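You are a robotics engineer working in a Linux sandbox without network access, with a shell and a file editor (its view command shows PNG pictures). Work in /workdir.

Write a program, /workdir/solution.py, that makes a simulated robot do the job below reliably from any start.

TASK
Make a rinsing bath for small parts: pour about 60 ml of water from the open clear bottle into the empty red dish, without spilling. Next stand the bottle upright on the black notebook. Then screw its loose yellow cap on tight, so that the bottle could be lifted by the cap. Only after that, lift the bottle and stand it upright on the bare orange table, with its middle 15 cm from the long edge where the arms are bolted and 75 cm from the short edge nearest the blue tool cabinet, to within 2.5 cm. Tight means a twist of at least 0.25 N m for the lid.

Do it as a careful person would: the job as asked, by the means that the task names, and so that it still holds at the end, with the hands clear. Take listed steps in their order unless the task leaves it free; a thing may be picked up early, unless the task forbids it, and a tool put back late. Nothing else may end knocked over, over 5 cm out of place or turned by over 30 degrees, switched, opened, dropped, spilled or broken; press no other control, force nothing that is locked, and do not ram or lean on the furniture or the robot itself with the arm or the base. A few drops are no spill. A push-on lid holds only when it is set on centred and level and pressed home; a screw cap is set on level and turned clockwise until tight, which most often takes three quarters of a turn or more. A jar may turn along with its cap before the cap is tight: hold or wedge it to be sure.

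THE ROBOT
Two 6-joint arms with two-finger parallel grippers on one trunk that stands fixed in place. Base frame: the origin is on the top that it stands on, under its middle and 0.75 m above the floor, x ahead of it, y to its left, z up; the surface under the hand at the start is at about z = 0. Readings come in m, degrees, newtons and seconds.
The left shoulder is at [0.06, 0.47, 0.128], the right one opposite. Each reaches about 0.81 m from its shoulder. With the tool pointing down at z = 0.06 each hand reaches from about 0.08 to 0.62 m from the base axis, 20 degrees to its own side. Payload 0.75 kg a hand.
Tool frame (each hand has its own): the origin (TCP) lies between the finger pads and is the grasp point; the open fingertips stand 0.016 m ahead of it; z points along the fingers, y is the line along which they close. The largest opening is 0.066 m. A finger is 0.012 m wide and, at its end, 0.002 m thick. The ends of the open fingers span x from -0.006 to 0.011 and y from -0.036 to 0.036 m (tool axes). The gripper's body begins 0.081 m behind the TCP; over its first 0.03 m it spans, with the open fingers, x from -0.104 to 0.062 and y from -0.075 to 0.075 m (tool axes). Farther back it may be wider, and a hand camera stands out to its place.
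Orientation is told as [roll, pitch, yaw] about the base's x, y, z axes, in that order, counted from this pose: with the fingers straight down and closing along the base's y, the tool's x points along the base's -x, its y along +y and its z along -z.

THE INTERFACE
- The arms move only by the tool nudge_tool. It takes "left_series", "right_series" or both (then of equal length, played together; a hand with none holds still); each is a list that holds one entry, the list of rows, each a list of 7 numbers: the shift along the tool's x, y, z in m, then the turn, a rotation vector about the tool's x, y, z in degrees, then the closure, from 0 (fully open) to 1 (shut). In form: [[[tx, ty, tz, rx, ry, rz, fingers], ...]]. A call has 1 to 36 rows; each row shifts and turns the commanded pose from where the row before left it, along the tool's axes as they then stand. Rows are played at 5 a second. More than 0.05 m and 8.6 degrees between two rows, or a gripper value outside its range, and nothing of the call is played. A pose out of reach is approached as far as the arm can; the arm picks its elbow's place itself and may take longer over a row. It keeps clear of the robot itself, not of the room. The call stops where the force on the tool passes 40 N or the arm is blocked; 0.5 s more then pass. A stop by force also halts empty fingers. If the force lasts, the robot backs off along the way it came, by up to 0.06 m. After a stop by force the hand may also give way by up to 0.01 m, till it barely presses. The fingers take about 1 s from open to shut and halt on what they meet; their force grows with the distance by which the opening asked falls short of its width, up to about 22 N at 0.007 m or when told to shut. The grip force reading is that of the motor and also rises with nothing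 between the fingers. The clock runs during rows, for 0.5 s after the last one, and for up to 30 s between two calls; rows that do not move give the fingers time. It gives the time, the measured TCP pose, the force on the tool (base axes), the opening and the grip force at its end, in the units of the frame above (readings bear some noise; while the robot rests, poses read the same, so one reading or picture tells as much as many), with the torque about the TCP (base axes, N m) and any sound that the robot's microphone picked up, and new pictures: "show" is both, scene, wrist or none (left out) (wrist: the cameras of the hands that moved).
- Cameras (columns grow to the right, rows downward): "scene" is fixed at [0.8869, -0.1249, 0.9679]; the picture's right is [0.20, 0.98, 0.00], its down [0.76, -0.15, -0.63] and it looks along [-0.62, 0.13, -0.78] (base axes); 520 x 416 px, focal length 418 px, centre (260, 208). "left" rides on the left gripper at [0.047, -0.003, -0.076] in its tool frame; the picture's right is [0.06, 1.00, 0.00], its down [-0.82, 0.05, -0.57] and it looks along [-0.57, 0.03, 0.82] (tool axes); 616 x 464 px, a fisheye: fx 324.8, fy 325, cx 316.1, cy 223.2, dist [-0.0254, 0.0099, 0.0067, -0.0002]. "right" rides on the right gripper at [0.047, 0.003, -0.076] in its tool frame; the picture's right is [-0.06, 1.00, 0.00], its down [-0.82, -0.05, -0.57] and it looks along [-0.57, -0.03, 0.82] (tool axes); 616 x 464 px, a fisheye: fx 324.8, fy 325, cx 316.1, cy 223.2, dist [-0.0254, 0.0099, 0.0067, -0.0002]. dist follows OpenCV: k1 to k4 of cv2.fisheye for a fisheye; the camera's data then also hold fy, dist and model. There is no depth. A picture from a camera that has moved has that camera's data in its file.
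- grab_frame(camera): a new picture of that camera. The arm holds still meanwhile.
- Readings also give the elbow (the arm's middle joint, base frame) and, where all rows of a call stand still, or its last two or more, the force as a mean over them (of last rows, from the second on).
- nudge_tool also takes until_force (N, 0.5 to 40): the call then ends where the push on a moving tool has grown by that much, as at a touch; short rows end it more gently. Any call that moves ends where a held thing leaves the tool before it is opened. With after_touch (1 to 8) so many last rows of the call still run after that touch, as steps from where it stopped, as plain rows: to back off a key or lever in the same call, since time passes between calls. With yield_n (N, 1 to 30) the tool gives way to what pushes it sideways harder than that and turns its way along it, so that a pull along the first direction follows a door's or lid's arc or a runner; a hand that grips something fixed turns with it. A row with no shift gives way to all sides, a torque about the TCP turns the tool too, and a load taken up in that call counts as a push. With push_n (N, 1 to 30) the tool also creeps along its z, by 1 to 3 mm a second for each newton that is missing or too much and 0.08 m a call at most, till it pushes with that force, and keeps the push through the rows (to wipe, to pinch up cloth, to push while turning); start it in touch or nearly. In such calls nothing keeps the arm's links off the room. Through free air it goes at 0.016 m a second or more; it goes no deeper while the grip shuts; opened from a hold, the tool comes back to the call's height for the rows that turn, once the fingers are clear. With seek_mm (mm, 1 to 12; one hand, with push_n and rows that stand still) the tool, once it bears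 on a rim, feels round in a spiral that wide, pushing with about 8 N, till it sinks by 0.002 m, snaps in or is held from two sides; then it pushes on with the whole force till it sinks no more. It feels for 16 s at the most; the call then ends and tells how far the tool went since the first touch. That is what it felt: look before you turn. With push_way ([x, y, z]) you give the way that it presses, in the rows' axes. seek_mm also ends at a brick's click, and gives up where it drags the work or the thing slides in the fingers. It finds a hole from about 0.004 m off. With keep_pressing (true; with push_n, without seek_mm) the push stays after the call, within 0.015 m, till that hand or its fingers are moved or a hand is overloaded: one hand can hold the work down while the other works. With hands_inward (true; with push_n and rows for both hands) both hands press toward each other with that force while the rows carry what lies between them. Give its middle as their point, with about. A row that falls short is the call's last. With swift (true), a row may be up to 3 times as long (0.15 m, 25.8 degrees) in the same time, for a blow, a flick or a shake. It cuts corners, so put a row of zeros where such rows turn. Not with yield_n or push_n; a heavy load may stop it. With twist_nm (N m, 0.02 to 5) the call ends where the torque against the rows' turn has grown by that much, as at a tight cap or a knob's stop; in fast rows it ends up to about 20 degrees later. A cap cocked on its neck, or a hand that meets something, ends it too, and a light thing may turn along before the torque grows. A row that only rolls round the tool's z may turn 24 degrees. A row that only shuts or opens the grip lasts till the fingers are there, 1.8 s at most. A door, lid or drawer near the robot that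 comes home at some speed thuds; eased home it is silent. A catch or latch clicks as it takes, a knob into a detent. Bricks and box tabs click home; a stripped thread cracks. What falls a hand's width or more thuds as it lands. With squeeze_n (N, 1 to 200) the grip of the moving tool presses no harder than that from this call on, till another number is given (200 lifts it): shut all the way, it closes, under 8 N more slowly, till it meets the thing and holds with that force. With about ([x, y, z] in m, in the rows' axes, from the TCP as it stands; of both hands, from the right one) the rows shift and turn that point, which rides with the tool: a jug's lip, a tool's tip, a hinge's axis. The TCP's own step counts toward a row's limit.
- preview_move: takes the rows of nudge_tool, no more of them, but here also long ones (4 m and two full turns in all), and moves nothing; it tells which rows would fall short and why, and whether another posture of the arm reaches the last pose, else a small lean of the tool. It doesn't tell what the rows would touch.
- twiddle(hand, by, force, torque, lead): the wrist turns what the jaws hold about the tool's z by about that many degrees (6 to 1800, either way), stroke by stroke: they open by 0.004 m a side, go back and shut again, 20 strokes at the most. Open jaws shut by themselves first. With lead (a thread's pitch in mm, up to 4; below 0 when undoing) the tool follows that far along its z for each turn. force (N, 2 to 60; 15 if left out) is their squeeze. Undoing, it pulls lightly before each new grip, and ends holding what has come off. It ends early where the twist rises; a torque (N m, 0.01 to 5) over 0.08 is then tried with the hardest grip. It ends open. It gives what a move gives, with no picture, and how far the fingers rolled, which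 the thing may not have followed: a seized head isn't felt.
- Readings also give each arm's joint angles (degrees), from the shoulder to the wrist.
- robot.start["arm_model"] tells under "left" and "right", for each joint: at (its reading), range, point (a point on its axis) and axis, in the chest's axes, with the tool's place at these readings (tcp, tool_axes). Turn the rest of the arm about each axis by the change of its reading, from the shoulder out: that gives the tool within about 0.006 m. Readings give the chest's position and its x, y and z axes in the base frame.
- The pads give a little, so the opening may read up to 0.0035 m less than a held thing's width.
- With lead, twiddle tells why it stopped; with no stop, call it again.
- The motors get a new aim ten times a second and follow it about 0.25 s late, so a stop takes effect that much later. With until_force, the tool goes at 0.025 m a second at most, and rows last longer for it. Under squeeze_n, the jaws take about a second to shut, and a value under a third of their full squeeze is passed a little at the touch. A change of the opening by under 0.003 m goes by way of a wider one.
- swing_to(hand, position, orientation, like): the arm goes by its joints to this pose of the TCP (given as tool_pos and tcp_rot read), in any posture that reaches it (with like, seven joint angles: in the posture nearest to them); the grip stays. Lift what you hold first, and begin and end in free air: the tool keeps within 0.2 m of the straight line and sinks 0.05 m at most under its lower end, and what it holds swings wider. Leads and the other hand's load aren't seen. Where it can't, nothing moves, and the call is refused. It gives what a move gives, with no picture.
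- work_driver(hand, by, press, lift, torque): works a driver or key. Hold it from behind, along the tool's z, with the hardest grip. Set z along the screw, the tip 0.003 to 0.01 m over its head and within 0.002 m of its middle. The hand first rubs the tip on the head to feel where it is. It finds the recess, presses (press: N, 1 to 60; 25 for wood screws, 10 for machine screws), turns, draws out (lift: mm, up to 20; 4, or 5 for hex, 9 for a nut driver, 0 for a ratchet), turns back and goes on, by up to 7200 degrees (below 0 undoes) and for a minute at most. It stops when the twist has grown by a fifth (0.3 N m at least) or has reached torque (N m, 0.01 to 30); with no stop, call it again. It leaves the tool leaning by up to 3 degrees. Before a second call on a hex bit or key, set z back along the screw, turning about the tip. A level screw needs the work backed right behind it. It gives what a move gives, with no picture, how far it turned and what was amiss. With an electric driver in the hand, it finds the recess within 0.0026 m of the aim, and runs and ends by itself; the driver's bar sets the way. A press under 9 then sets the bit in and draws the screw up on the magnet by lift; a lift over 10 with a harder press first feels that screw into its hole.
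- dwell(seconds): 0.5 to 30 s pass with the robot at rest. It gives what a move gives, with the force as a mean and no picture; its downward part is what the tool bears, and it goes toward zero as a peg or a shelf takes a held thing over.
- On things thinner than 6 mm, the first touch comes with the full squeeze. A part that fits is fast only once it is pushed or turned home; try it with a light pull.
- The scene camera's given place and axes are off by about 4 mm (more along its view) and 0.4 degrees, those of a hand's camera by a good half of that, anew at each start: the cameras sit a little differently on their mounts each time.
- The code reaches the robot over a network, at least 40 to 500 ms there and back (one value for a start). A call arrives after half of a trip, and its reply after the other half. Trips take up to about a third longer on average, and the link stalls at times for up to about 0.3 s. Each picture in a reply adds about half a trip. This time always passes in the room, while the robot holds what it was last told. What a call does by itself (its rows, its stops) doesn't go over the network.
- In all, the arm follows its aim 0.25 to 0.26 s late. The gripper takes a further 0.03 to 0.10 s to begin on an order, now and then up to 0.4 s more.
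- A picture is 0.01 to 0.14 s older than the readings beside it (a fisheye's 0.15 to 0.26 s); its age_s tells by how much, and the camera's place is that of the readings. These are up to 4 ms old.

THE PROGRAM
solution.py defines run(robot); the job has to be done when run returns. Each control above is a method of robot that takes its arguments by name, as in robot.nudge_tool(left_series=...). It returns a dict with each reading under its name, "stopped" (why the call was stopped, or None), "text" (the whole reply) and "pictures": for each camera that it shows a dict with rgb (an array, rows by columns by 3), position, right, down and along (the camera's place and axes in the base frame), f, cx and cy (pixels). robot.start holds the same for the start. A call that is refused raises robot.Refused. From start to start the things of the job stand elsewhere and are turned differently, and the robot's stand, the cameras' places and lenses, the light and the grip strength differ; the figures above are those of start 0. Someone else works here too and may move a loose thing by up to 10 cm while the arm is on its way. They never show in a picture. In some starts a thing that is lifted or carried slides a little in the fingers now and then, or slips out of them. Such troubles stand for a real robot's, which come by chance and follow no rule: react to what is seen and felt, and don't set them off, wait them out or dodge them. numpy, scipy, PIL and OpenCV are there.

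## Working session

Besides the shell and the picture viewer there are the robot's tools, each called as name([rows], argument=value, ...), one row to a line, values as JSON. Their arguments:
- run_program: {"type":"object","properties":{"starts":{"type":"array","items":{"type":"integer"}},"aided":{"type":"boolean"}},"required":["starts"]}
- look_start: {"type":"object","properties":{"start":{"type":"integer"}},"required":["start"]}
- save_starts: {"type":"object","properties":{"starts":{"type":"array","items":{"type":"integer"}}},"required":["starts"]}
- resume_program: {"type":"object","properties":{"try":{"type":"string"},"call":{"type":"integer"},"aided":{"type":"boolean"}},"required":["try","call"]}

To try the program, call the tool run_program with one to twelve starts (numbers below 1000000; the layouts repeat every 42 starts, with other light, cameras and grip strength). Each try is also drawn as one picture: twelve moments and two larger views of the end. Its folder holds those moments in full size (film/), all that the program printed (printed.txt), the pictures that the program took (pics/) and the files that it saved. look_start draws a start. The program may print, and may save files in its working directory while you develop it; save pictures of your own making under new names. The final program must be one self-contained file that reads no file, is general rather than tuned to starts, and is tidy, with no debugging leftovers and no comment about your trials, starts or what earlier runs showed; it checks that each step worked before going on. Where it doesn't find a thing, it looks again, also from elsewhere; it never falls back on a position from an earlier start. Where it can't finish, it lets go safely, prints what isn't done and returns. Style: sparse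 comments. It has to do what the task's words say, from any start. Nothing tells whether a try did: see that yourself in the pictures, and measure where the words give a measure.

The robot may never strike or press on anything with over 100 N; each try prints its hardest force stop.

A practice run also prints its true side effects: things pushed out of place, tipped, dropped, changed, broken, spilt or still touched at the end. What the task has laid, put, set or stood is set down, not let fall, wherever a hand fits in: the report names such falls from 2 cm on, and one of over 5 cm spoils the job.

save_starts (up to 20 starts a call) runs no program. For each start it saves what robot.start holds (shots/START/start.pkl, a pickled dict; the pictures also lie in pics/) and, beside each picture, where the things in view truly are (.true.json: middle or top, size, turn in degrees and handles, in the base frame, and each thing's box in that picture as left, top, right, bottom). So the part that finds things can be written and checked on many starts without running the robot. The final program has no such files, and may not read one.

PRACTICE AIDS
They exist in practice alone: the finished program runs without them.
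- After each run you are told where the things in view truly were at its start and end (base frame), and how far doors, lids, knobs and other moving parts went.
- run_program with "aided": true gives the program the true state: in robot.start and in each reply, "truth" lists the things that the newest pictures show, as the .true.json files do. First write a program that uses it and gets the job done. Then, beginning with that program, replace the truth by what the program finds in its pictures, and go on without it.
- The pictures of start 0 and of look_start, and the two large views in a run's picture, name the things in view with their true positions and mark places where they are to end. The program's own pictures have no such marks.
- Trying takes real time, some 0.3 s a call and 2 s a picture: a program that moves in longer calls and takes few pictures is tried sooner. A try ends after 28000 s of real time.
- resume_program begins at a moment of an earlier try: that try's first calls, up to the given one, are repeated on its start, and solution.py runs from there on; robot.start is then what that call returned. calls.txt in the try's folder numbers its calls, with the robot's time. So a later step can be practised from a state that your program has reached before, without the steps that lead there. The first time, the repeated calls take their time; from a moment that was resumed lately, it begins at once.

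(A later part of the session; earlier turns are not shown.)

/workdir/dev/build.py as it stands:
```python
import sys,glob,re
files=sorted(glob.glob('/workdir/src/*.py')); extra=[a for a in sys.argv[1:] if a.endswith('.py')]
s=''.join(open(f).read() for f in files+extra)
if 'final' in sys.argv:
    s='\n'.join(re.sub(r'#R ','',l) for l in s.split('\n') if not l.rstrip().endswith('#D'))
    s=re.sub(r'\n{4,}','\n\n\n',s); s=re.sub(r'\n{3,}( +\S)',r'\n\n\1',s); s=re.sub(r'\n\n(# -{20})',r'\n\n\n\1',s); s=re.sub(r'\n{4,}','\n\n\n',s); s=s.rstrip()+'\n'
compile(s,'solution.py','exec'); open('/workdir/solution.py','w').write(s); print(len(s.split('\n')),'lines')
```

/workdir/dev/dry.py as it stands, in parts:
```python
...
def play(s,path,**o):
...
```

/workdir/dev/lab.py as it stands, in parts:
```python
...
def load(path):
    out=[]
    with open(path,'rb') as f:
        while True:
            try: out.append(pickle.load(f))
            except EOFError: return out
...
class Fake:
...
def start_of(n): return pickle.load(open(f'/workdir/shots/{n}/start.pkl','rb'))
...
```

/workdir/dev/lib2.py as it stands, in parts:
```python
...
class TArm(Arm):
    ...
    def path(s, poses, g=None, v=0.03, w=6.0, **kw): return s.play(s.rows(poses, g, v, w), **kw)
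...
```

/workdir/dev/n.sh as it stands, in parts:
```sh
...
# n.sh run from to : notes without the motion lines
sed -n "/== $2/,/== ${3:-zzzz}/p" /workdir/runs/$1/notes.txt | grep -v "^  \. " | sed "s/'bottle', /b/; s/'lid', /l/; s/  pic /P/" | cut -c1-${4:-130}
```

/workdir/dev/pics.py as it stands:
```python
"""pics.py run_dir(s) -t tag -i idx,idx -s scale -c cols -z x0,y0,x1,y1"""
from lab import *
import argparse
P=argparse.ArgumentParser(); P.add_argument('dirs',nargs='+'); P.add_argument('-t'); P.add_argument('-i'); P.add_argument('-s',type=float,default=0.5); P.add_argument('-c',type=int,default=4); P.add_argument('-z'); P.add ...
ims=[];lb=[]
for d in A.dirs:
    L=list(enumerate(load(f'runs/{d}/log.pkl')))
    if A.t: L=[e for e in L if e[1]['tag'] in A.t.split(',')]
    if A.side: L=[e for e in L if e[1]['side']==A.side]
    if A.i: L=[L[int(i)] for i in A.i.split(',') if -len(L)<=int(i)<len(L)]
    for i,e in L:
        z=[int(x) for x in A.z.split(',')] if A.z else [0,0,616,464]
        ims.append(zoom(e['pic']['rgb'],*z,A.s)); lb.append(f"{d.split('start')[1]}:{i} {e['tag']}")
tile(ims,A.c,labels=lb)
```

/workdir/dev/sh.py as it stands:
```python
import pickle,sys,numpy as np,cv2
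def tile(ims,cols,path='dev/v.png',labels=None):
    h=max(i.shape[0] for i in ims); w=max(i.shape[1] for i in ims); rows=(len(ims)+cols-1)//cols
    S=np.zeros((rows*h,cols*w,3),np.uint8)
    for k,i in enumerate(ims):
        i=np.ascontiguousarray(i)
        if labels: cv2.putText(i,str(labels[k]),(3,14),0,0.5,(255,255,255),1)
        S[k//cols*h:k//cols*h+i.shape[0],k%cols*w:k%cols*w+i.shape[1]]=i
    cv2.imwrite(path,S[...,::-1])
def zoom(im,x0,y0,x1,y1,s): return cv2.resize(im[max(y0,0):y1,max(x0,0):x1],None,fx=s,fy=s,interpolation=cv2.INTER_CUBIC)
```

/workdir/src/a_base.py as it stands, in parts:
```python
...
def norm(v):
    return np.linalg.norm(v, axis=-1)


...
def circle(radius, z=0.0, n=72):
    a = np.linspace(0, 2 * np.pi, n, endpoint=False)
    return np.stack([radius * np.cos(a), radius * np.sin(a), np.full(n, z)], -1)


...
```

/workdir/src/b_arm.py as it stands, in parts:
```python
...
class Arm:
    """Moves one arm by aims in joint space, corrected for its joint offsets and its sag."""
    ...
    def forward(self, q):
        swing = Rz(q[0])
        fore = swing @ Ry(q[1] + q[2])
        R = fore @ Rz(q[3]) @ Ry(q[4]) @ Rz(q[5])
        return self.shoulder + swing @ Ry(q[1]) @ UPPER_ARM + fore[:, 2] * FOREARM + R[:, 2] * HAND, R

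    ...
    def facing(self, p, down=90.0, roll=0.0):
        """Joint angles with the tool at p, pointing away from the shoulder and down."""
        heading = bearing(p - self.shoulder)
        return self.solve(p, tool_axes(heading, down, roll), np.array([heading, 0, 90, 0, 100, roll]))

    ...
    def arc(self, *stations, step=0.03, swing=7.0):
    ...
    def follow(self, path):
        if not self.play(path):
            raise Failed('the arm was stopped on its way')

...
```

```bash
cd /workdir && sed -n "/== seat cap/,/zzzz/p" runs/025_start7/notes.txt | sed "s/'bottle', /b/; s/'lid', /l/; s/  pic /P/" | sed -E "s/ q \[[^]]*\]//; s/ w .*(stop|block)/ \1/" | cut -c1-170 | head -70; echo ......;  sed -n "/== recover/,/zzzz/p" runs/025_start7/notes.txt | cut -c1-260 | head -30
```

```text
== seat cap
  . 22 r t 282.1 p [ 0.4573 -0.3963  0.2841] e [ 4.2 -3.8  1.9] [-0.4 -0.5 -1. ] F [-15.9, -3.7, -10.3] Tz 0.02 w 0.0299 22.9 
  . 1 r t 282.9 p [ 0.4626 -0.4004  0.2865] e [-1.1  0.3 -0.5] [-0.2  0.3  0. ] F [-17.8, -3.2, -10.2] Tz 0.03 w 0.0299 22.8 
P52 right (b[0.448, -0.397, 0.125], 7.0, 0) (l[0.457, -0.399, 0.271], 111.0, 1)
    ring search [ 0.4555 -0.4001  0.2225] 0.049
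    ring [ 0.4559 -0.4002  0.2225] 0.64 0.89
  . 1 r t 283.8 p [ 0.4624 -0.401   0.2852] e [-6.5  0.8  0.8] [0.  0.1 0.1] F [12.8, 1.6, 9.0] Tz 0.05 w 0.0299 22.9 
  . 1 r t 284.6 p [ 0.4624 -0.401   0.285 ] e [-6.5  0.8  1. ] [0.  0.1 0.3] F [11.1, 1.3, 8.6] Tz 0.06 w 0.0299 23.5 
P53 right (b[0.448, -0.397, 0.125], 7.0, 0) (l[0.456, -0.399, 0.27], 111.0, 1)
    ring [ 0.4554 -0.3987  0.2263] 0.62 0.89
  . 16 r t 288.4 p [ 0.4622 -0.4008  0.285 ] e [-6.3  0.6  1. ] [-0.   0.1  1.1] F [-0.3, 1.1, -0.8] Tz 0.0 w 0.0299 23.0 
P54 right (b[0.448, -0.397, 0.125], 7.0, 0) (l[0.456, -0.398, 0.269], -130.0, 1)
    ring [ 0.4553 -0.4005  0.2264] 0.62 0.93
  . 16 r t 292.3 p [ 0.4624 -0.4009  0.2848] e [-6.5  0.7  1.2] [-0.1 -0.   1.1] F [1.0, 0.8, 0.5] Tz -0.09 w 0.0299 23.0 
P55 right (b[0.448, -0.397, 0.125], 7.0, 0) (l[0.455, -0.398, 0.269], -10.0, 1)
    ring [ 0.4566 -0.3996  0.2265] 0.32 1.0
pinpoint [ 0.4556 -0.3996  0.2237  0.0002] [0.0003]
  . 4 r t 293.8 p [ 0.4643 -0.3991  0.2536] e [-8.2 -0.5  3.3] [ 0.  -0.4  0.6] F [16.8, 4.6, 11.5] Tz -0.03 w 0.0299 22.8 
  . 4 r t 295.2 p [ 0.4566 -0.3987  0.2523] e [-0.6 -0.9  4.5] [ 0.2 -1.2  0.6] F [18.0, 3.7, 7.8] Tz -0.01 w 0.0299 22.5 
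  . 4 r t 296.6 p [ 0.4564 -0.3994  0.2571] e [-0.4 -0.2 -0.2] [ 0.1 -1.1  0.6] F [18.5, 3.8, 7.3] Tz -0.03 w 0.0299 23.5 
  . 4 r t 298.1 p [ 0.4564 -0.4003  0.2568] e [-0.4  0.7  0. ] [ 0.1 -1.1  0.6] F [18.6, 3.9, 8.0] Tz -0.01 w 0.0299 23.4 
  . 4 r t 299.4 p [ 0.4556 -0.3986  0.2571] e [ 0.4 -1.  -0.3] [ 0.1 -1.1  0.6] F [18.3, 4.3, 8.3] Tz -0.05 w 0.0299 23.4 
  . 4 r t 300.8 p [ 0.4559 -0.4009  0.2568] e [0.1 1.2 0. ] [ 0.1 -1.1  0.6] F [18.2, 3.8, 8.2] Tz -0.05 w 0.0299 23.0 
  . 4 r t 302.2 p [ 0.4565 -0.4006  0.2598] e [-0.4  0.9 -2.9] [ 0.1 -0.8  0.6] F [15.6, 3.7, 8.2] Tz -0.04 w 0.0299 23.6 
P56 right (b[0.448, -0.397, 0.125], 7.0, 0) (l[0.449, -0.398, 0.244], -9.0, 2)
    ring [ 0.4562 -0.4005  0.2237] 0.32 1.0
off [-0.08 -1.03 17.35]
  . 4 r t 303.7 p [ 0.4565 -0.3999  0.2568] e [ 0.4 -0.6  0. ] [ 0.1 -0.8  0.6] F [15.7, 3.4, 8.5] Tz -0.05 w 0.0299 23.4 
  . 4 r t 305.1 p [ 0.456  -0.3989  0.256 ] e [ 0.9 -1.6  0.9] [ 0.1 -0.9  0.6] F [16.7, 3.9, 7.6] Tz -0.01 w 0.0299 23.1 
  . 4 r t 306.4 p [ 0.4571 -0.4012  0.2581] e [-0.2  0.6 -1.2] [ 0.1 -0.4  0.6] F [13.2, 2.9, 7.8] Tz -0.05 w 0.0299 23.1 
  . 4 r t 307.8 p [ 0.4563 -0.4009  0.2555] e [0.5 0.3 1.4] [ 0.1 -0.9  0.6] F [17.0, 3.2, 7.6] Tz -0.04 w 0.0299 22.7 
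  . 4 r t 309.2 p [ 0.4568 -0.3998  0.2604] e [ 0.1 -0.8 -3.5] [ 0.1 -0.3  0.6] F [12.8, 2.3, 7.9] Tz -0.04 w 0.0299 22.2 
  . 4 r t 310.5 p [ 0.4571 -0.4022  0.2549] e [-0.2  1.7  1.9] [ 0.1 -0.7  0.6] F [14.8, 2.9, 7.8] Tz -0.06 w 0.0299 22.9 
  . 4 r t 311.9 p [ 0.4559 -0.399   0.2564] e [ 1.  -1.5  0.4] [ 0.1 -0.7  0.6] F [15.8, 4.4, 7.2] Tz -0.04 w 0.0299 23.2 
P57 right (b[0.448, -0.397, 0.125], 7.0, 0) (l[0.448, -0.397, 0.241], -10.0, 2)
    ring [ 0.456  -0.4     0.2237] 0.29 1.0
off [ 0.49  0.68 13.79]
  . 4 r t 313.4 p [ 0.4573 -0.4008  0.2596] e [-0.4  0.3 -2.7] [-0.  -0.2  0.6] F [11.8, 3.2, 7.8] Tz -0.06 w 0.0299 23.4 
  . 4 r t 314.8 p [ 0.457  -0.4     0.2555] e [-0.2 -0.5  1.4] [ 0.  -0.4  0.6] F [13.3, 3.2, 8.6] Tz -0.01 w 0.0299 23.3 
  . 4 r t 316.2 p [ 0.4567 -0.4001  0.2565] e [ 0.1 -0.4  0.3] [ 0.  -0.4  0.6] F [12.4, 3.6, 7.5] Tz -0.02 w 0.0299 23.0 
P58 right (b[0.448, -0.397, 0.125], 7.0, 0) (l[0.449, -0.398, 0.241], -10.0, 1)
    ring [ 0.4562 -0.4005  0.2237] 0.15 0.0
off [-0.51 -0.28 13.79]
  . 1 r t 317.1 p [ 0.4571 -0.4013  0.2552] e [-0.2  0.7  0.2] [ 0.1 -0.4  0.6] F [13.1, 2.6, 9.1] Tz -0.04 w 0.0299 23.3 
  . 1 r t 317.8 p [ 0.4573 -0.4014  0.2542] e [-0.4  0.8 -0.3] [ 0.1 -0.3  0.6] F [14.1, 2.9, 9.7] Tz -0.04 w 0.0299 22.6 
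  . 1 r t 318.6 p [ 0.4573 -0.4015  0.254 ] e [-0.4  1.  -1.7] [ 0.  -0.1  0.6] F [16.6, 3.4, 12.2] Tz -0.03 w 0.0299 23.2 
  . 1 r t 319.4 p [ 0.457  -0.4015  0.2539] e [-0.1  1.  -3.1] [-0.1  0.1  0.6] F [16.1, 3.5, 13.4] Tz -0.02 w 0.0299 22.8 
P59 right (b[0.448, -0.397, 0.125], 7.0, 0) (l[0.449, -0.399, 0.238], -10.0, 1)
HEIGHT [ 1.1 -1.7 11.7]
  . 4 r t 320.9 p [ 0.4536 -0.4021  0.2715] e [ 3.2  1.6 -0.7] [ 0.  -0.1  0.7] F [-13.4, -2.3, -10.4] Tz -0.01 w 0.0299 23.0 
  . 4 r t 322.3 p [ 0.4559 -0.4018  0.2591] e [ 0.8  1.2 -2.2] [ 0.  -0.   0.6] F [9.5, 1.8, 6.8] Tz -0.03 w 0.0299 23.1 
  . 4 r t 323.7 p [ 0.4564 -0.4011  0.2598] e [ 0.3  0.5 -3. ] [-0.   0.2  0.6] F [7.5, 1.7, 7.1] Tz -0.06 w 0.0299 23.6 
  . 4 r t 325.2 p [ 0.4569 -0.4013  0.2555] e [-0.2  0.7  1.3] [-0.1  0.1  0.6] F [9.4, 2.5, 8.0] Tz -0.04 w 0.0299 23.4 
  . 4 r t 326.6 p [ 0.4569 -0.3995  0.2586] e [-0.2 -1.  -1.7] [-0.   0.3  0.6] F [7.3, 2.0, 7.4] Tz -0.01 w 0.0299 23.2 
  . 4 r t 328.0 p [ 0.4572 -0.4007  0.2552] e [-0.5  0.1  1.6] [-0.   0.2  0.6] F [9.0, 1.2, 8.1] Tz -0.02 w 0.0299 23.2 
  . 4 r t 329.3 p [ 0.4563 -0.4006  0.2548] e [ 0.4 -0.   2. ] [ 0.  -0.   0.6] F [9.6, 1.7, 7.0] Tz -0.01 w 0.0299 22.9 
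  . 4 r t 330.7 p [ 0.4566 -0.4013  0.2587] e [ 0.1  0.7 -1.9] [-0.1  0.1  0.6] F [8.1, 2.1, 7.1] Tz 0.0 w 0.0299 23.3 
P60 right (b[0.448, -0.397, 0.125], 7.0, 0) (l[0.449, -0.399, 0.243], -10.0, 1)
    ring [ 0.4562 -0.3998  0.2237] 0.26 1.0
off [-0.74 -1.11 16.16]
  . 4 r t 332.2 p [ 0.4559 -0.3993  0.2555] e [ 0.8 -1.2  1.3] [0.  0.1 0.6] F [9.2, 3.4, 7.8] Tz -0.01 w 0.0299 22.9 
  . 4 r t 333.7 p [ 0.4569 -0.4009  0.2583] e [-0.3  0.3 -1.5] [-0.   0.2  0.6] F [7.5, 2.7, 7.5] Tz -0.03 w 0.0299 23.6 
  . 4 r t 335.0 p [ 0.457  -0.4008  0.2561] e [-0.4  0.2  0.7] [-0.   0.2  0.6] F [6.9, 2.4, 7.0] Tz 0.0 w 0.0299 22.9 
  . 4 r t 336.4 p [ 0.4566 -0.3992  0.257 ] e [-0.  -1.3 -0.2] [-0.1  0.2  0.6] F [8.5, 1.6, 6.9] Tz -0.01 w 0.0299 23.0 
  . 4 r t 337.8 p [ 0.4563 -0.4014  0.2563] e [0.3 0.8 0.5] [ 0.  -0.   0.6] F [10.5, 2.8, 7.0] Tz -0.03 w 0.0299 23.2 
  . 4 r t 339.2 p [ 0.4564 -0.4007  0.2586] e [ 0.2  0.1 -1.8] [-0.1  0.1  0.6] F [7.5, 2.1, 7.6] Tz -0.04 w 0.0299 23.3 
  . 4 r t 340.6 p [ 0.457  -0.4012  0.257 ] e [-0.4  0.6 -0.1] [-0.   0.3  0.6] F [7.3, 2.0, 6.3] Tz -0.05 w 0.0299 23.0 
P61 right (b[0.448, -0.397, 0.125], 7.0, 0) (l[0.45, -0.399, 0.241], -10.0, 1)
    ring [ 0.4562 -0.4005  0.2237] 0.0 0.0
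off [-1.78 -0.85 14.55]
......
== recover
  . 1 r t 127.0 p [ 0.4599 -0.4002  0.132 ] e [-0.2 -0.7  0. ] [-0.1 -0.1 -0. ] q [ -14.2    4.6  131.4   90.8   58.5 -130.1] F [3.0, -2.4, 3.5] Tz 0.27 w 0.0596 22.9 
  . 4 r t 128.4 p [ 0.4571 -0.3995  0.1513] e [ 2.6 -1.3 16.7] [-0.8 -2.2  0.4] q [ -14.2    1.3  130.2   86.7   58.4 -121.9] F [-0.8, 1.1, -12.5] Tz -0.12 w 0.0596 22.3 
  pic 27 right ('bottle', [0.452, -0.397, 0.179], 13.0, 5) ('lid', [0.08, -0.3, 0.007], -90.0, 0)
    hold 1.45 height 72.6 depth 6.0 pitch 24.0
  . 24 l t 134.1 p [0.3008 0.4701 0.3258] e [-0.1  0.2  0.1] [ 0.1 -0.1  0.4] q [  0.1 -19.2  90.8  -0.1 108.9   0.6] F [0.2, -1.2, 0.9] Tz 0.05 w 0.0661 0.0 
  . 32 r t 141.1 p [ 0.0938 -0.1158  0.1577] e [1.7 5.2 9.9] [ 1.2  0.  -0. ] q [  56.2   -7.3  137.7   82.3   61.  -121.9] F [-5.0, -11.0, -2.1] Tz 0.31 w 0.0596 23.0 
  pic 28 right ('bottle', [0.083, -0.112, 0.187], 88.0, 5) ('lid', [0.08, -0.3, 0.007], -90.0, 0)
    hold 1.45 height 73.0 depth 5.0 pitch 23.0
  . 6 r t 143.1 p [ 0.097  -0.1112  0.1087] e [-2.1  1.4  4.3] [ 0.7  1.  -0.1] q [  56.     2.   140.6   90.8   60.5 -137.9] F [-0.3, 3.1, 4.1] Tz -0.14 w 0.0597 22.3 
  . 1 r t 143.9 p [ 0.0955 -0.11    0.1119] e [-0.6  0.2  1.1] [ 0.  -0.4  0.3] q [  56.1    2.2  140.7   92.1   61.5 -138. ] F [1.8, 1.7, 1.9] Tz -0.09 w 0.0597 22.3 
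  pic 29 right ('bottle', [0.085, -0.108, 0.141], 88.0, 3) ('lid', [0.08, -0.3, 0.007], -90.0, 0)
    hold 1.48 height 73.0 depth 5.0 pitch 23.0
  . 4 r t 145.6 p [ 0.0959 -0.11    0.0928] e [-1.   0.2  0.2] [-0.2 -0.2  0.4] q [  56.     5.9  141.7   95.1   61.6 -143.8] F [0.4, 2.5, 4.7] Tz -0.09 w 0.0597 22.5 
  . 1 r t 146.3 p [ 0.0962 -0.1101  0.091 ] e [-1.3  0.3 -0. ] [-0.1 -0.3  0.4] q [  56.     6.3  141.7   95.2   61.7 -144.1] F [1.9, 1.7, 3.6] Tz -0.07 w 0.0597 22.4 
  . 1 r t 147.1 p [ 0.0961 -0.11    0.0882] e [-1.2  0.2  0.8] [-0.1 -0.2  0.5] q [  56.     6.8  141.9   95.7   61.7 -145. ] F [0.4, 1.3, 3.4] Tz -0.13 w 0.0597 22.4 
  . 1 r t 147.9 p [ 0.0962 -0.1101  0.0869] e [-1.3  0.3  0.1] [-0.1 -0.3  0.4] q [  55.9    7.2  141.8   95.7   61.8 -145.2] F [0.7, 2.0, 3.4] Tz -0.07 w 0.0597 22.5 
  . 1 r t 148.7 p [ 0.0964 -0.1098  0.0849] e [-1.5  0.   0.1] [-0.1 -0.3  0.4] q [  55.9    7.6  141.8   96.    61.9 -145.7] F [1.1, 1.9, 3.6] Tz -0.05 w 0.0597 22.0 
  . 1 r t 149.4 p [ 0.0962 -0.1096  0.0825] e [-1.4 -0.2  0.5] [-0.1 -0.2  0.3] q [  56.     8.1  141.8   96.3   61.9 -146.4] F [1.5, 3.3, 4.4] Tz -0.11 w 0.0597 22.6 
  . 1 r t 150.2 p [ 0.0964 -0.1095  0.0815] e [-1.5 -0.3 -0.5] [-0.2 -0.3  0.5] q [  56.     8.4  142.    96.8   61.9 -146.9] F [2.5, 2.6, 3.3] Tz -0.08 w 0.0597 22.5 
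  . 1 r t 151.0 p [ 0.0958 -0.11    0.0785] e [-0.9  0.2  0.5] [-0.  -0.3  0.4] q [  56.1    8.9  142.1   97.    61.9 -147.5] F [0.2, 2.1, 4.3] Tz -0.06 w 0.0597 22.8 
  . 1 r t 151.8 p [ 0.0961 -0.1095  0.0784] e [-1.2 -0.3 -1.4] [-0.3 -0.3  0.7] q [  56.1    9.   142.2   97.5   62.  -147.9] F [3.9, 2.0, 4.9] Tz 0.22 w 0.0597 22.2 
  . 1 r t 152.6 p [ 0.0962 -0.1086  0.0783] e [-1.3 -1.2 -3.3] [-0.5 -0.3  0.9] q [  56.2    9.1  142.3   98.1   61.9 -148.4] F [1.6, -0.3, 8.8] Tz -0.03 w 0.0596 23.0 
  . 1 r t 153.4 p [ 0.0961 -0.1082  0.0782] e [-1.2 -1.6 -5.2] [-0.7 -0.4  0.9] q [  56.2    9.3  142.2   98.4   62.1 -148.7] F [0.4, -0.9, 12.3] Tz -0.09 w 0.0596 23.2 
  . 1 r t 154.2 p [ 0.0961 -0.1082  0.0782] e [-1.2 -1.6 -1.2] [-0.8 -0.5  1. ] q [  56.2    9.3  142.3   98.6   62.2 -148.8] F [2.4, 2.7, 2.1] Tz 0.0 w 0.0594 22.6 
  . 1 r t 155.6 p [ 0.0959 -0.1085  0.0778] e [-1.  -1.3 -0.8] [-0.6 -0.5  0.8] q [  56.2    9.4  142.2   98.3   62.2 -148.6] F [1.2, 0.0, -2.0] Tz 0.06 w 0.066 0.0 
  . 8 r t 157.8 p [ 0.1244 -0.1542  0.0948] e [ 2.1 -0.9  5.6] [ 0.6 -1.5  0.4] q [  44.1    3.7  144.4   84.9   68.6 -142.8] F [3.3, 6.7, -8.9] Tz -0.24 w 0.066 0.0 
  . 7 r t 159.8 p [ 0.1407 -0.1812  0.2906] e [ 5.8 -2.4  9.4] [ 0.6 -2.5 -1. ] q [ 41.  -21.4 117.2  56.8  86.8 -89.6] F [-0.5, 2.1, -8.5] Tz -0.21 w 0.066 0.1 
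== locate notebook
  . 20 r t 164.3 p [ 0.3477 -0.4092  0.3253] e [ 7.6 -7.2  4.7] [-1.2 -1.7 -1.4] q [ 10.8 -14.   87.4   2.3 101.9  -0.8] F [-9.5, -2.3, -10.9] Tz 0.03 w 0.066 0.0 
```

```bash
cd /workdir && cat > dev/exp15.py <<'EOF'

def run(robot):
    arm = Arm(robot, 'right'); out = []
    arm.say = lambda *a: None
    P = np.array([0.456, -0.40, 0.257])
    arm.follow(arm.arc(arm.facing(P, roll=-160)))
    base = arm.goal.copy()
    lev = [norm(arm.forward(base + 0.01 * e)[0] - P) / 0.01 for e in np.eye(6)]
    print(np.round(lev, 5), base)
    for j in range(5):
        q = base.copy()
        for s in [1] * 30 + [-1] * 60 + [1] * 30:
            q = q.copy(); q[j] += s * 0.0005 / lev[j]
            arm.play([q])
            out.append((j, q.copy(), arm.q.copy(), arm.p.copy(), arm.reply['right_ft_force'], arm.reply['t']))
    pickle.dump(out, open('j.pkl', 'wb'))
EOF
python dev/build.py dev/exp15.py
```

```text
1249 lines
```

run_program(starts=[7])

```text
start 7: the program ran to its end; ended at 471 s after 601 calls; force stops 0; side effects: none; picture: runs/026_start7/film.png
truly, at the start (base frame, m): water bottle middle [0.083, -0.105, 0.107], turned 88.0 degrees; red parts dish middle [0.26, -0.427, 0.023], turned -56.0 degrees; notebook middle [0.46, -0.406, 0.013], turned -50.0 degrees; table front strip top [0.04, 0.15, 0.0], turned -90.0 degrees; front port wheel middle [0.455, 0.376, 0.144], turned to -0.0 degrees (shut 0.0, open 360.0); mouse cord middle [0.387, 0.45, 0.006]; pliers middle [0.289, -0.678, 0.008], turned -10.0 degrees; mouse scroll wheel middle [0.365, 0.244, 0.025], turned to 0.0 degrees (shut 0.0, open 360.0); green wire spool middle [0.572, 0.375, 0.056], turned -90.0 degrees; pendant reverse key middle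 [0.306, 0.741, 0.033], slid to -0.0 (shut 0.0, open 0.002); computer mouse middle [0.357, 0.213, 0.019], turned -106.0 degrees; small cutting mat middle [0.49, -0.276, 0.005], turned -89.0 degrees; pendant power knob middle [0.259, 0.764, 0.037], turned to 0.0 degrees (shut 0.0, open 90.0); marker pen middle [0.27, -0.755, 0.009], turned -6.0 degrees; rear port wheel middle [0.404, -0.09, 0.178], turned to -0.0 degrees (shut 0.0, open 360.0); pendant spin key middle [0.302, 0.77, 0.033], slid to -0.0 (shut 0.0, open 0.002)
truly, at the end (base frame, m): water bottle middle [0.083, -0.105, 0.107], turned 88.0 degrees; red parts dish middle [0.26, -0.427, 0.023], turned -56.0 degrees; notebook middle [0.46, -0.406, 0.013], turned -50.0 degrees; table front strip top [0.04, 0.15, 0.0], turned -90.0 degrees; front port wheel middle [0.455, 0.376, 0.144], turned to -0.0 degrees (shut 0.0, open 360.0); small cutting mat middle [0.49, -0.276, 0.005], turned -89.0 degrees; rear port wheel middle [0.404, -0.09, 0.178], turned to -0.0 degrees (shut 0.0, open 360.0); mouse cord middle [0.387, 0.45, 0.006]; large cutting mat middle [0.625, -0.259, 0.002], turned -89.0 degrees; short cross screwdriver middle [0.696, -0.527, 0.017], turned -3.0 degrees; medium flat screwdriver middle [0.709, -0.557, 0.017], turned -3.0 degrees; mouse scroll wheel middle [0.365, 0.244, 0.025], turned to 0.0 degrees (shut 0.0, open 360.0); green wire spool middle [0.572, 0.375, 0.056], turned -90.0 degrees; red wire spool middle [0.617, -0.097, 0.046], turned -90.0 degrees; pendant reverse key middle [0.306, 0.741, 0.033], slid to -0.0 (shut 0.0, open 0.002); computer mouse middle [0.357, 0.213, 0.019], turned -106.0 degrees
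truly, parts that move: front port wheel turns from 0 (shut) to 360 (open) degrees: -0 at the start, -0 to -0 on the way, -0 at the end; mouse scroll wheel turns from 0 (shut) to 360 (open) degrees: 0 at the start, 0 to 0 on the way, 0 at the end; pendant reverse key slides from 0 (shut) to 2 (open) mm: -0 at the start, -0 to -0 on the way, -0 at the end; pendant power knob turns from 0 (shut) to 90 (open) degrees: 0 at the start, 0 to 0 on the way, 0 at the end; rear port wheel turns from 0 (shut) to 360 (open) degrees: -0 at the start, -0 to -0 on the way, -0 at the end; pendant spin key slides from 0 (shut) to 2 (open) mm: -0 at the start, -0 to -0 on the way, -0 at the end
[0.007  0.0074 0.0059 0.0034 0.0035 0.    ] [  10.027     8.8463   73.1986   -0.       97.9551 -160.    ]
```

```bash
cd /workdir && cat > dev/j1.py <<'EOF'
import pickle,numpy as np,cv2
out=pickle.load(open('runs/026_start7/j.pkl','rb'))
lev=[0.00703,0.0074,0.0059,0.0034,0.0035]
np.set_printoptions(precision=1,suppress=True,linewidth=200)
import sys; sys.path.insert(0,'dev')
from lab import *
arm=Arm(Fake(start_of(7)),'right')
np.set_printoptions(precision=1,suppress=True,linewidth=200)
img=np.full((700,1500,3),255,np.uint8)
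for j in range(5):
    o=[e for e in out if e[0]==j]; base=o[-1][1]
    d=arm.forward(base+0.01*np.eye(6)[j])[0]-arm.forward(base)[0]; L=norm(d)/0.01; d/=norm(d)
    c=np.array([(e[1][j]-base[j])*L*1000 for e in o]); P=np.array([e[3]-o[0][3] for e in o])*1000; m=P@d; other=norm(P-m[:,None]*d)
    print(j,np.diff(m)); print('  other',other[::10])
    for k in range(len(c)): cv2.circle(img,(int(150+300*j+c[k]*9),int(350-m[k]*18)),2,(255,0,0) if 30<=k<90 else (0,0,255),-1)
cv2.imwrite('dev/v.png',img)
EOF
python dev/j1.py
```

```text
0 [ 0.1  1.   0.1  0.2  1.2  0.2  0.9  0.2  0.1  1.3  0.1  0.1  1.  -0.   0.8  0.   1.1  0.1  1.   0.1  0.9  1.4  0.   0.9  0.2  1.3  0.3  0.4 -0.   0.   0.1  0.   0.   0.2 -1.  -0.6 -0.9  0.  -0.6
  0.  -1.  -0.7 -0.1 -1.  -0.6 -0.1 -1.2 -1.  -0.  -0.6  0.  -0.9 -0.7 -0.  -0.9 -0.7 -0.7 -0.1 -0.8 -0.5 -1.1 -0.1 -1.  -0.6 -0.3 -1.1 -0.1 -0.  -1.  -0.1 -1.  -0.8 -0.1 -0.  -0.9 -0.1 -1.  -0.8
  0.  -0.9 -0.8 -0.1 -0.  -0.9 -1.  -0.1 -1.2 -0.1 -1.2 -0.1  0.   0.  -0.   1.   0.9  0.1  0.9  0.1  0.8  0.1  1.3  0.9  0.2  0.8  0.1  1.2  0.   0.7  0.1  0.   1.1  0.1  0.7  0.   0.1  0.8  1.
  0.1  0.9]
  other [0.  1.4 2.  1.9 2.  2.5 2.5 2.6 2.8 3.  3.3 3.4]
1 [-0.1  0.  -0.1 -0.   0.1  0.1  0.1  0.2  0.6  0.1  0.1  0.2  2.1  0.1  0.1  0.1  0.4  0.5  0.3  0.4  2.8  0.   0.1  0.2  0.2  0.2  1.2  1.1  0.1  0.1 -0.   0.  -0.1  0.1  0.   0.   0.  -0.1 -0.1
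  0.2  0.   0.  -0.1 -0.3 -0.3  0.   0.2 -0.1 -0.1 -0.  -0.2 -0.7 -0.2 -0.2 -0.1  0.3 -0.1 -0.1 -0.2 -0.4 -0.2 -0.4 -0.2 -0.3 -0.4 -0.2 -0.2 -0.1 -3.   0.1 -0.7 -0.2 -0.3 -0.2 -0.3 -0.4 -0.2 -0.3
 -0.5 -0.4 -2.2 -0.1 -0.2 -0.2 -0.3 -0.8 -0.4 -0.5 -0.4 -0.3 -0.5 -0.2 -0.  -0.1  0.   0.1  0.  -0.1  0.1 -0.1 -0.   0.1  0.   0.2 -0.2  0.   0.  -0.   0.2  0.1  0.3 -0.2  0.1  0.   0.2  0.2  0.1
  0.3  0.1]
  other [0.  1.5 2.  2.6 2.9 2.6 2.4 1.4 1.3 0.7 0.8 0.8]
2 [ 0.1  0.2  0.8  0.1  1.1  0.3  0.2  1.4  0.3  0.5  0.2  0.8  0.3  1.7  0.1  0.2  1.6  0.2  0.1  0.1  0.2  1.   0.1  0.9  0.1  0.1  0.9  0.9  0.2  0.1  0.   0.1 -0.1 -0.  -0.1 -0.2 -0.1 -0.5 -0.1
 -0.2 -0.1 -0.2 -0.2 -0.2 -1.6 -1.7 -0.4 -0.6 -0.  -0.1 -0.1 -0.3 -0.1 -0.1 -0.1 -0.8 -0.2 -0.2 -0.2 -0.5 -0.2 -2.2 -0.2 -0.1 -0.1 -0.2 -0.2 -0.3 -2.4 -0.2 -0.1 -0.1 -0.2 -0.2 -0.1 -0.2 -0.4 -0.1
 -0.2 -0.2 -0.9 -1.5 -0.1 -0.1 -0.1 -0.2 -0.4 -1.  -0.2 -0.2 -0.   0.1 -0.   0.   0.  -0.   1.8  0.1  0.   0.2  0.1  0.5 -0.1  0.1  0.1  1.3  0.9  1.3  0.1  0.6  0.   0.1  0.2  0.1  0.4  0.1  0.7
  0.   0.1]
  other [0.  1.3 1.8 1.8 1.9 2.2 2.7 2.9 4.  4.4 4.7 3.3]
3 [ 0.1  1.3  0.1  0.5  0.4  0.   1.1 -0.   1.   0.1  1.2  0.1  0.   1.4 -0.   1.   0.   0.   0.9  0.3  1.2  0.   1.3  0.   1.3  0.1  0.2  1.5 -0.1  0.1  0.   0.  -0.  -1.7  0.   0.  -0.3 -1.8 -0.1
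  0.  -1.5 -0.  -0.  -1.4 -0.   0.  -1.3 -0.1  0.  -1.5 -0.  -0.5 -1.6 -0.2 -0.  -0.1 -1.3  0.  -0.8 -1.3  0.  -0.  -1.4 -0.  -1.4 -0.7  0.  -0.  -1.5  0.1 -0.  -1.3 -0.   0.  -1.6 -0.  -1.2 -0.1
 -0.  -1.6 -0.  -0.1 -1.2  0.  -0.  -1.5 -0.  -0.4 -1.1 -0.1 -0.   1.2  0.1 -0.1  0.1  1.1  0.1  0.7  1.2 -0.   0.   1.2  0.   1.1 -0.   1.   0.4  0.   1.1  0.1  0.   1.3  0.   0.   1.2  0.1  1.6
  0.   1.2]
  other [0.  1.7 1.8 1.8 2.  1.7 1.9 1.5 1.4 0.9 1.7 1.6]
4 [ 0.1 -0.   1.1  0.   0.1  0.5  2.   0.1 -0.   0.2  0.8  0.7  0.8  0.   0.1  0.1  1.9  0.1  0.1  0.1  2.   0.7  0.   0.7  0.   0.1  0.3  1.   0.7  0.1  0.2  0.   0.  -0.1 -2.3 -0.1  0.  -0.1 -0.1
 -0.9 -0.8 -0.1 -0.1 -2.  -0.2 -0.2 -0.9 -0.1 -0.9 -0.1 -0.6 -0.1 -0.6 -0.8  0.  -0.6 -0.1 -0.1 -1.  -1.1 -0.1 -0.8 -0.7 -0.2 -0.7 -0.  -0.9 -0.1 -0.5 -0.7 -0.1 -0.8 -0.5 -0.2 -0.9 -0.1 -1.5 -0.1
 -1.5 -0.  -0.1 -1.1 -0.1  0.  -1.7  0.  -0.1 -0.8 -0.1 -0.1 -0.6 -0.1  1.6 -0.1  0.   0.8  0.   0.1  1.   0.1  0.8  0.1  0.8  0.   1.6  0.1  0.1  1.2  0.   0.1  1.4  0.   0.1  1.4  0.1  0.2  1.8
  0.  -0. ]
  other [0.  1.  1.1 1.2 0.8 0.6 0.7 0.7 0.9 1.4 1.2 0.9]
```

View /workdir/dev/v.png

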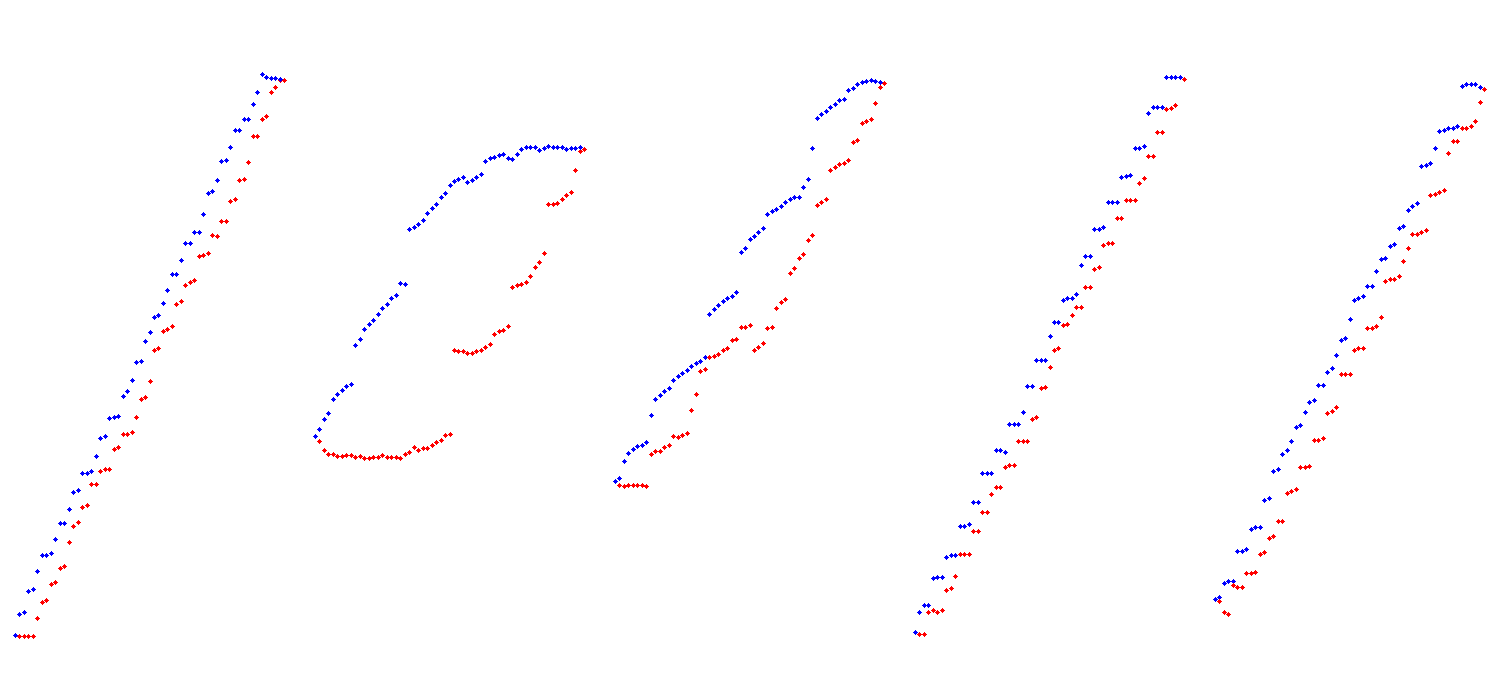

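```bash
cd /workdir && n=$(grep -n "== recover" runs/025_start7/notes.txt | tail -1 | cut -d: -f1); sed -n "$((n-2)),$((n+22))p" runs/025_start7/notes.txt | sed "s/'bottle', /b/; s/'lid', /l/; s/  pic /P/" | sed -E "s/ q \[[^]]*\]//" | cut -c1-200; cat >> dev/j1.py <<'EOF'
for j in range(5):
    o=[e for e in out if e[0]==j]; d=np.array([(e[1][j]-e[2][j])*lev[j]*1000 for e in o]); print(j,'up',np.percentile(d[10:30],[5,50,95]),'down',np.percentile(d[55:90],[5,50,95]))
EOF
python dev/j1.py | tail -5
```

```text
FAILED the cap does not go over the neck
P72 right (b[0.448, -0.397, 0.125], 7.0, 0) (l[0.446, -0.4, 0.253], -10.0, 1)
== recover
  . 1 r t 386.3 p [ 0.4537 -0.4022  0.2692] e [2.9 1.6 1.6] [-0.   0.3  0.6] F [-15.5, -2.4, -9.8] Tz 0.01 w 0.0299 22.9 
  . 3 r t 387.5 p [ 0.4522 -0.4024  0.2997] e [4.4 1.9 0.3] [-0.   0.3  0.6] F [-17.2, -2.3, -11.7] Tz 0.0 w 0.0299 23.3 
  . 27 r t 393.5 p [ 0.0937 -0.3015  0.0688] e [-2.2  2.1  1. ] [-0.6  0.6  0.8] F [-1.6, 0.5, 7.0] Tz -0.11 w 0.0299 23.0 
  . 5 r t 395.1 p [ 0.0946 -0.3007  0.0354] e [-3.2  1.2  0.9] [-0.3  0.7  0.9] F [0.9, 0.5, 7.3] Tz -0.05 w 0.0299 22.6 
  . 1 r t 395.8 p [ 0.0948 -0.3013  0.0329] e [-3.4  1.9  1.4] [-0.2  0.7  0.8] F [0.2, 2.0, 7.3] Tz -0.05 w 0.0299 23.1 
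  . 1 r t 396.6 p [ 0.0947 -0.3013  0.0309] e [-3.3  1.8  1.4] [-0.3  0.7  0.8] F [-0.9, 1.6, 8.1] Tz -0.08 w 0.0299 22.9 
  . 1 r t 397.4 p [ 0.0946 -0.3005  0.0291] e [-3.2  1.1  1.2] [-0.3  0.7  0.8] F [0.7, 0.8, 7.3] Tz -0.05 w 0.0299 22.9 
  . 1 r t 398.1 p [ 0.0947 -0.3007  0.0269] e [-3.3  1.2  1.4] [-0.3  0.7  0.8] F [-0.4, 1.9, 7.1] Tz -0.09 w 0.0299 23.0 
  . 1 r t 398.9 p [ 0.0947 -0.3006  0.025 ] e [-3.3  1.2  1.4] [-0.3  0.7  0.8] F [0.2, 1.0, 8.3] Tz -0.07 w 0.0299 23.4 
  . 1 r t 399.7 p [ 0.0946 -0.3008  0.0229] e [-3.1  1.4  1.5] [-0.3  0.7  0.8] F [-0.2, 2.2, 8.1] Tz -0.06 w 0.0299 22.9 
  . 1 r t 400.5 p [ 0.0947 -0.3003  0.0208] e [-3.2  0.8  1.5] [-0.2  0.6  0.8] F [0.4, 1.3, 7.7] Tz -0.08 w 0.0299 22.9 
  . 1 r t 401.3 p [ 0.0949 -0.3005  0.0183] e [-3.4  1.1  2. ] [-0.3  0.6  0.8] F [-1.0, 2.5, 7.4] Tz -0.08 w 0.0299 23.0 
  . 1 r t 402.1 p [ 0.095  -0.3003  0.0177] e [-3.5  0.9  0.6] [-0.3  0.6  0.8] F [-1.6, -4.7, 22.3] Tz -0.01 w 0.0299 22.9 
  . 1 r t 403.2 p [ 0.0948 -0.3002  0.0177] e [-3.4  0.8 -1.4] [-0.4  0.5  0.7] F [-2.8, 1.1, -1.0] Tz 0.03 w 0.0299 23.7 stopped in row 1 (right hand): the force on the tool passed its limit at 44 N 
FAILED the arm was stopped on its way
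== locate cap
  . 12 r t 406.1 p [ 0.0944 -0.2707  0.3267] e [1.  1.4 2.4] [-0.   0.1 -0.1] F [-1.0, -9.5, -10.2] Tz -0.02 w 0.0299 22.3 
P73 right (b[0.448, -0.397, 0.125], 7.0, 0) (l[0.086, -0.27, 0.316], -99.0, 14)
    cap search [ 0.1623 -0.21    0.    ] 0.05
    cap [ 0.1694 -0.204   0.    ] 0.81 0.41
  . 10 r t 408.9 p [ 0.269  -0.4124  0.3281] e [ 3.6 -0.6  1.9] [-0.1 -0.4 -0.6] F [-9.5, -2.2, -8.2] Tz 0.02 w 0.0299 23.4 
P74 right (b[0.448, -0.397, 0.125], 7.0, 0) (l[0.262, -0.411, 0.315], -164.0, 14)
0 up [-2.  -0.8 -0.1] down [-2.5 -1.7 -1. ]
1 up [0.5 2.1 3.1] down [-15.5 -13.4 -10.9]
2 up [2.8 4.1 4.9] down [-2.9 -1.1  0.7]
3 up [1.3 1.8 2.4] down [-0.9 -0.3  0.3]
4 up [0.3 1.  1.8] down [-2.3 -1.7 -1.1]
```

```bash
cd /workdir && python dev/pics.py 025_start0 025_start7 -t "sight,notebook" --side left -s 0.7 -c 3; grep -h -A3 "^sighted\|book search" runs/025_start0/notes.txt runs/025_start7/notes.txt | grep -v "^  \. " | grep -A2 -B3 "sighted\|moved\|FAILED" | cut -c1-200 | head -40
```

```text
    book [  0.4596  -0.3275   0.019    0.       0.     166.8111] 0.89 0.64
    dish search [ 0.2501 -0.3406  0.0419] 0.26
    dish [ 0.2473 -0.3381  0.0522 -1.6951 -0.3976  0.    ] 0.96 1.0
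sighted {'notebook': array([ 0.013, -0.031,  0.   ,  0.   ,  0.   ,  0.27 ]), 'dish': array([ 0.003, -0.016,  0.01 , -0.293,  0.143,  0.   ])}
== locate bottle
--
    book search [ 0.4676 -0.3515  0.019 ] 72 0.19
FAILED the notebook is not where it was seen
  pic 27 right ('bottle', [0.451, -0.32, 0.164], 72.0, 1) ('lid', [0.08, -0.3, 0.007], -90.0, 0)
== recover
--
--
    book search [ 0.4503 -0.3248  0.019 ] 168 0.22
    book [  0.4581  -0.3274   0.019    0.       0.     166.7186] 1.0 0.56
sighted {'notebook': array([ 0.012, -0.031,  0.   ,  0.   ,  0.   ,  0.253])}
== locate bottle
--
    book search [ 0.4501 -0.3274  0.019 ] 168 0.18
FAILED the notebook is not where it was seen
  pic 40 right ('bottle', [0.452, -0.32, 0.161], 55.0, 2) ('lid', [0.08, -0.3, 0.007], -90.0, 0)
== recover
--
--
    book search [ 0.4504 -0.3248  0.019 ] 168 0.22
    book [  0.458   -0.3276   0.019    0.       0.     166.6676] 1.0 0.6
sighted {'notebook': array([ 0.012, -0.031,  0.   ,  0.   ,  0.   ,  0.15 ])}
== locate bottle
--
    book search [ 0.45   -0.3276  0.019 ] 156 0.19
FAILED the notebook is not where it was seen
  pic 53 right ('bottle', [0.452, -0.32, 0.165], 43.0, 0) ('lid', [0.08, -0.3, 0.007], -90.0, 0)
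--
--
    book [  0.4908  -0.4415   0.019    0.       0.     124.7008] 0.94 0.91
    dish search [ 0.2719 -0.4241  0.0434] 0.24
    dish [ 0.2737 -0.4363  0.0408  0.3304 -4.0727  0.    ] 1.0 1.0
sighted {'notebook': array([ 0.015, -0.024,  0.   ,  0.   ,  0.   , -3.414]), 'dish': array([ 0.008, -0.006, -0.003,  1.151, -5.352,  0.   ])}
== locate bottle
--
    book search [ 0.4668 -0.4095  0.019 ] 132 0.2
```

View /workdir/dev/v.png

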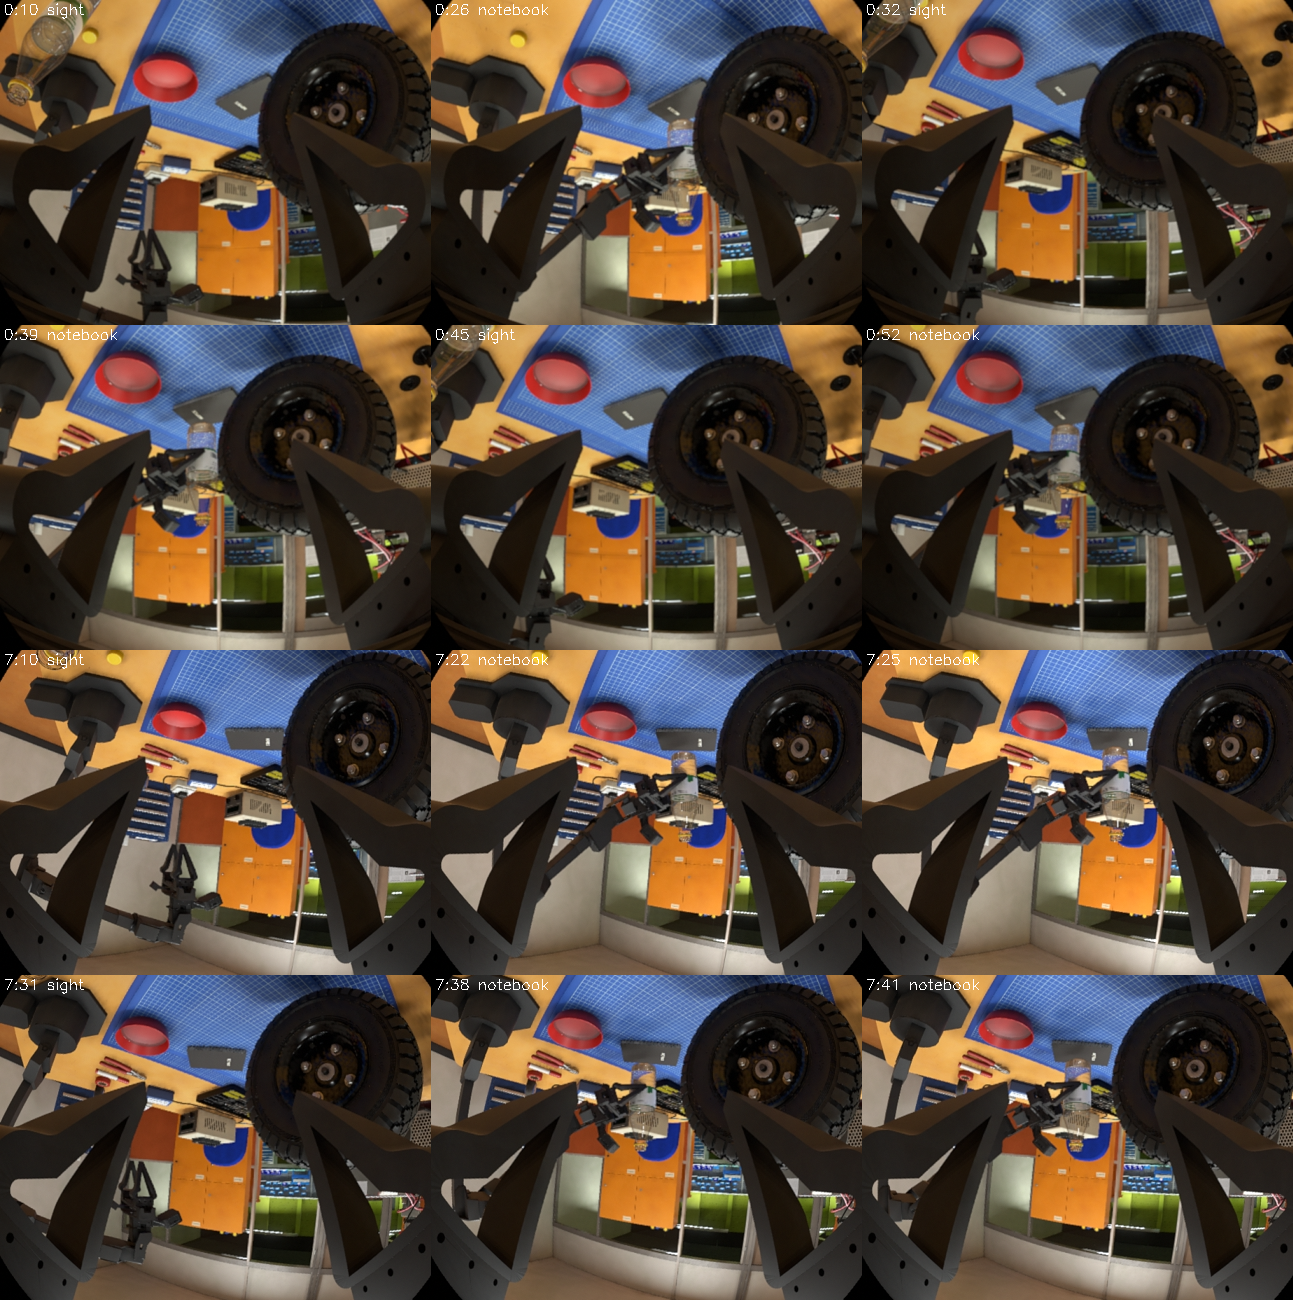

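```bash
cd /workdir && grep -l "== take cap" runs/02[345]*/notes.txt; python dev/pics.py 025_start7 024_start1 025_start5 -t "take cap,seat cap" -i 0,3,4,5,6,7,8,11 -s 0.9 -c 6 -z 190,40,430,300
```

```text
runs/024_start1/notes.txt
runs/024_start7/notes.txt
runs/025_start13/notes.txt
runs/025_start5/notes.txt
runs/025_start7/notes.txt
```

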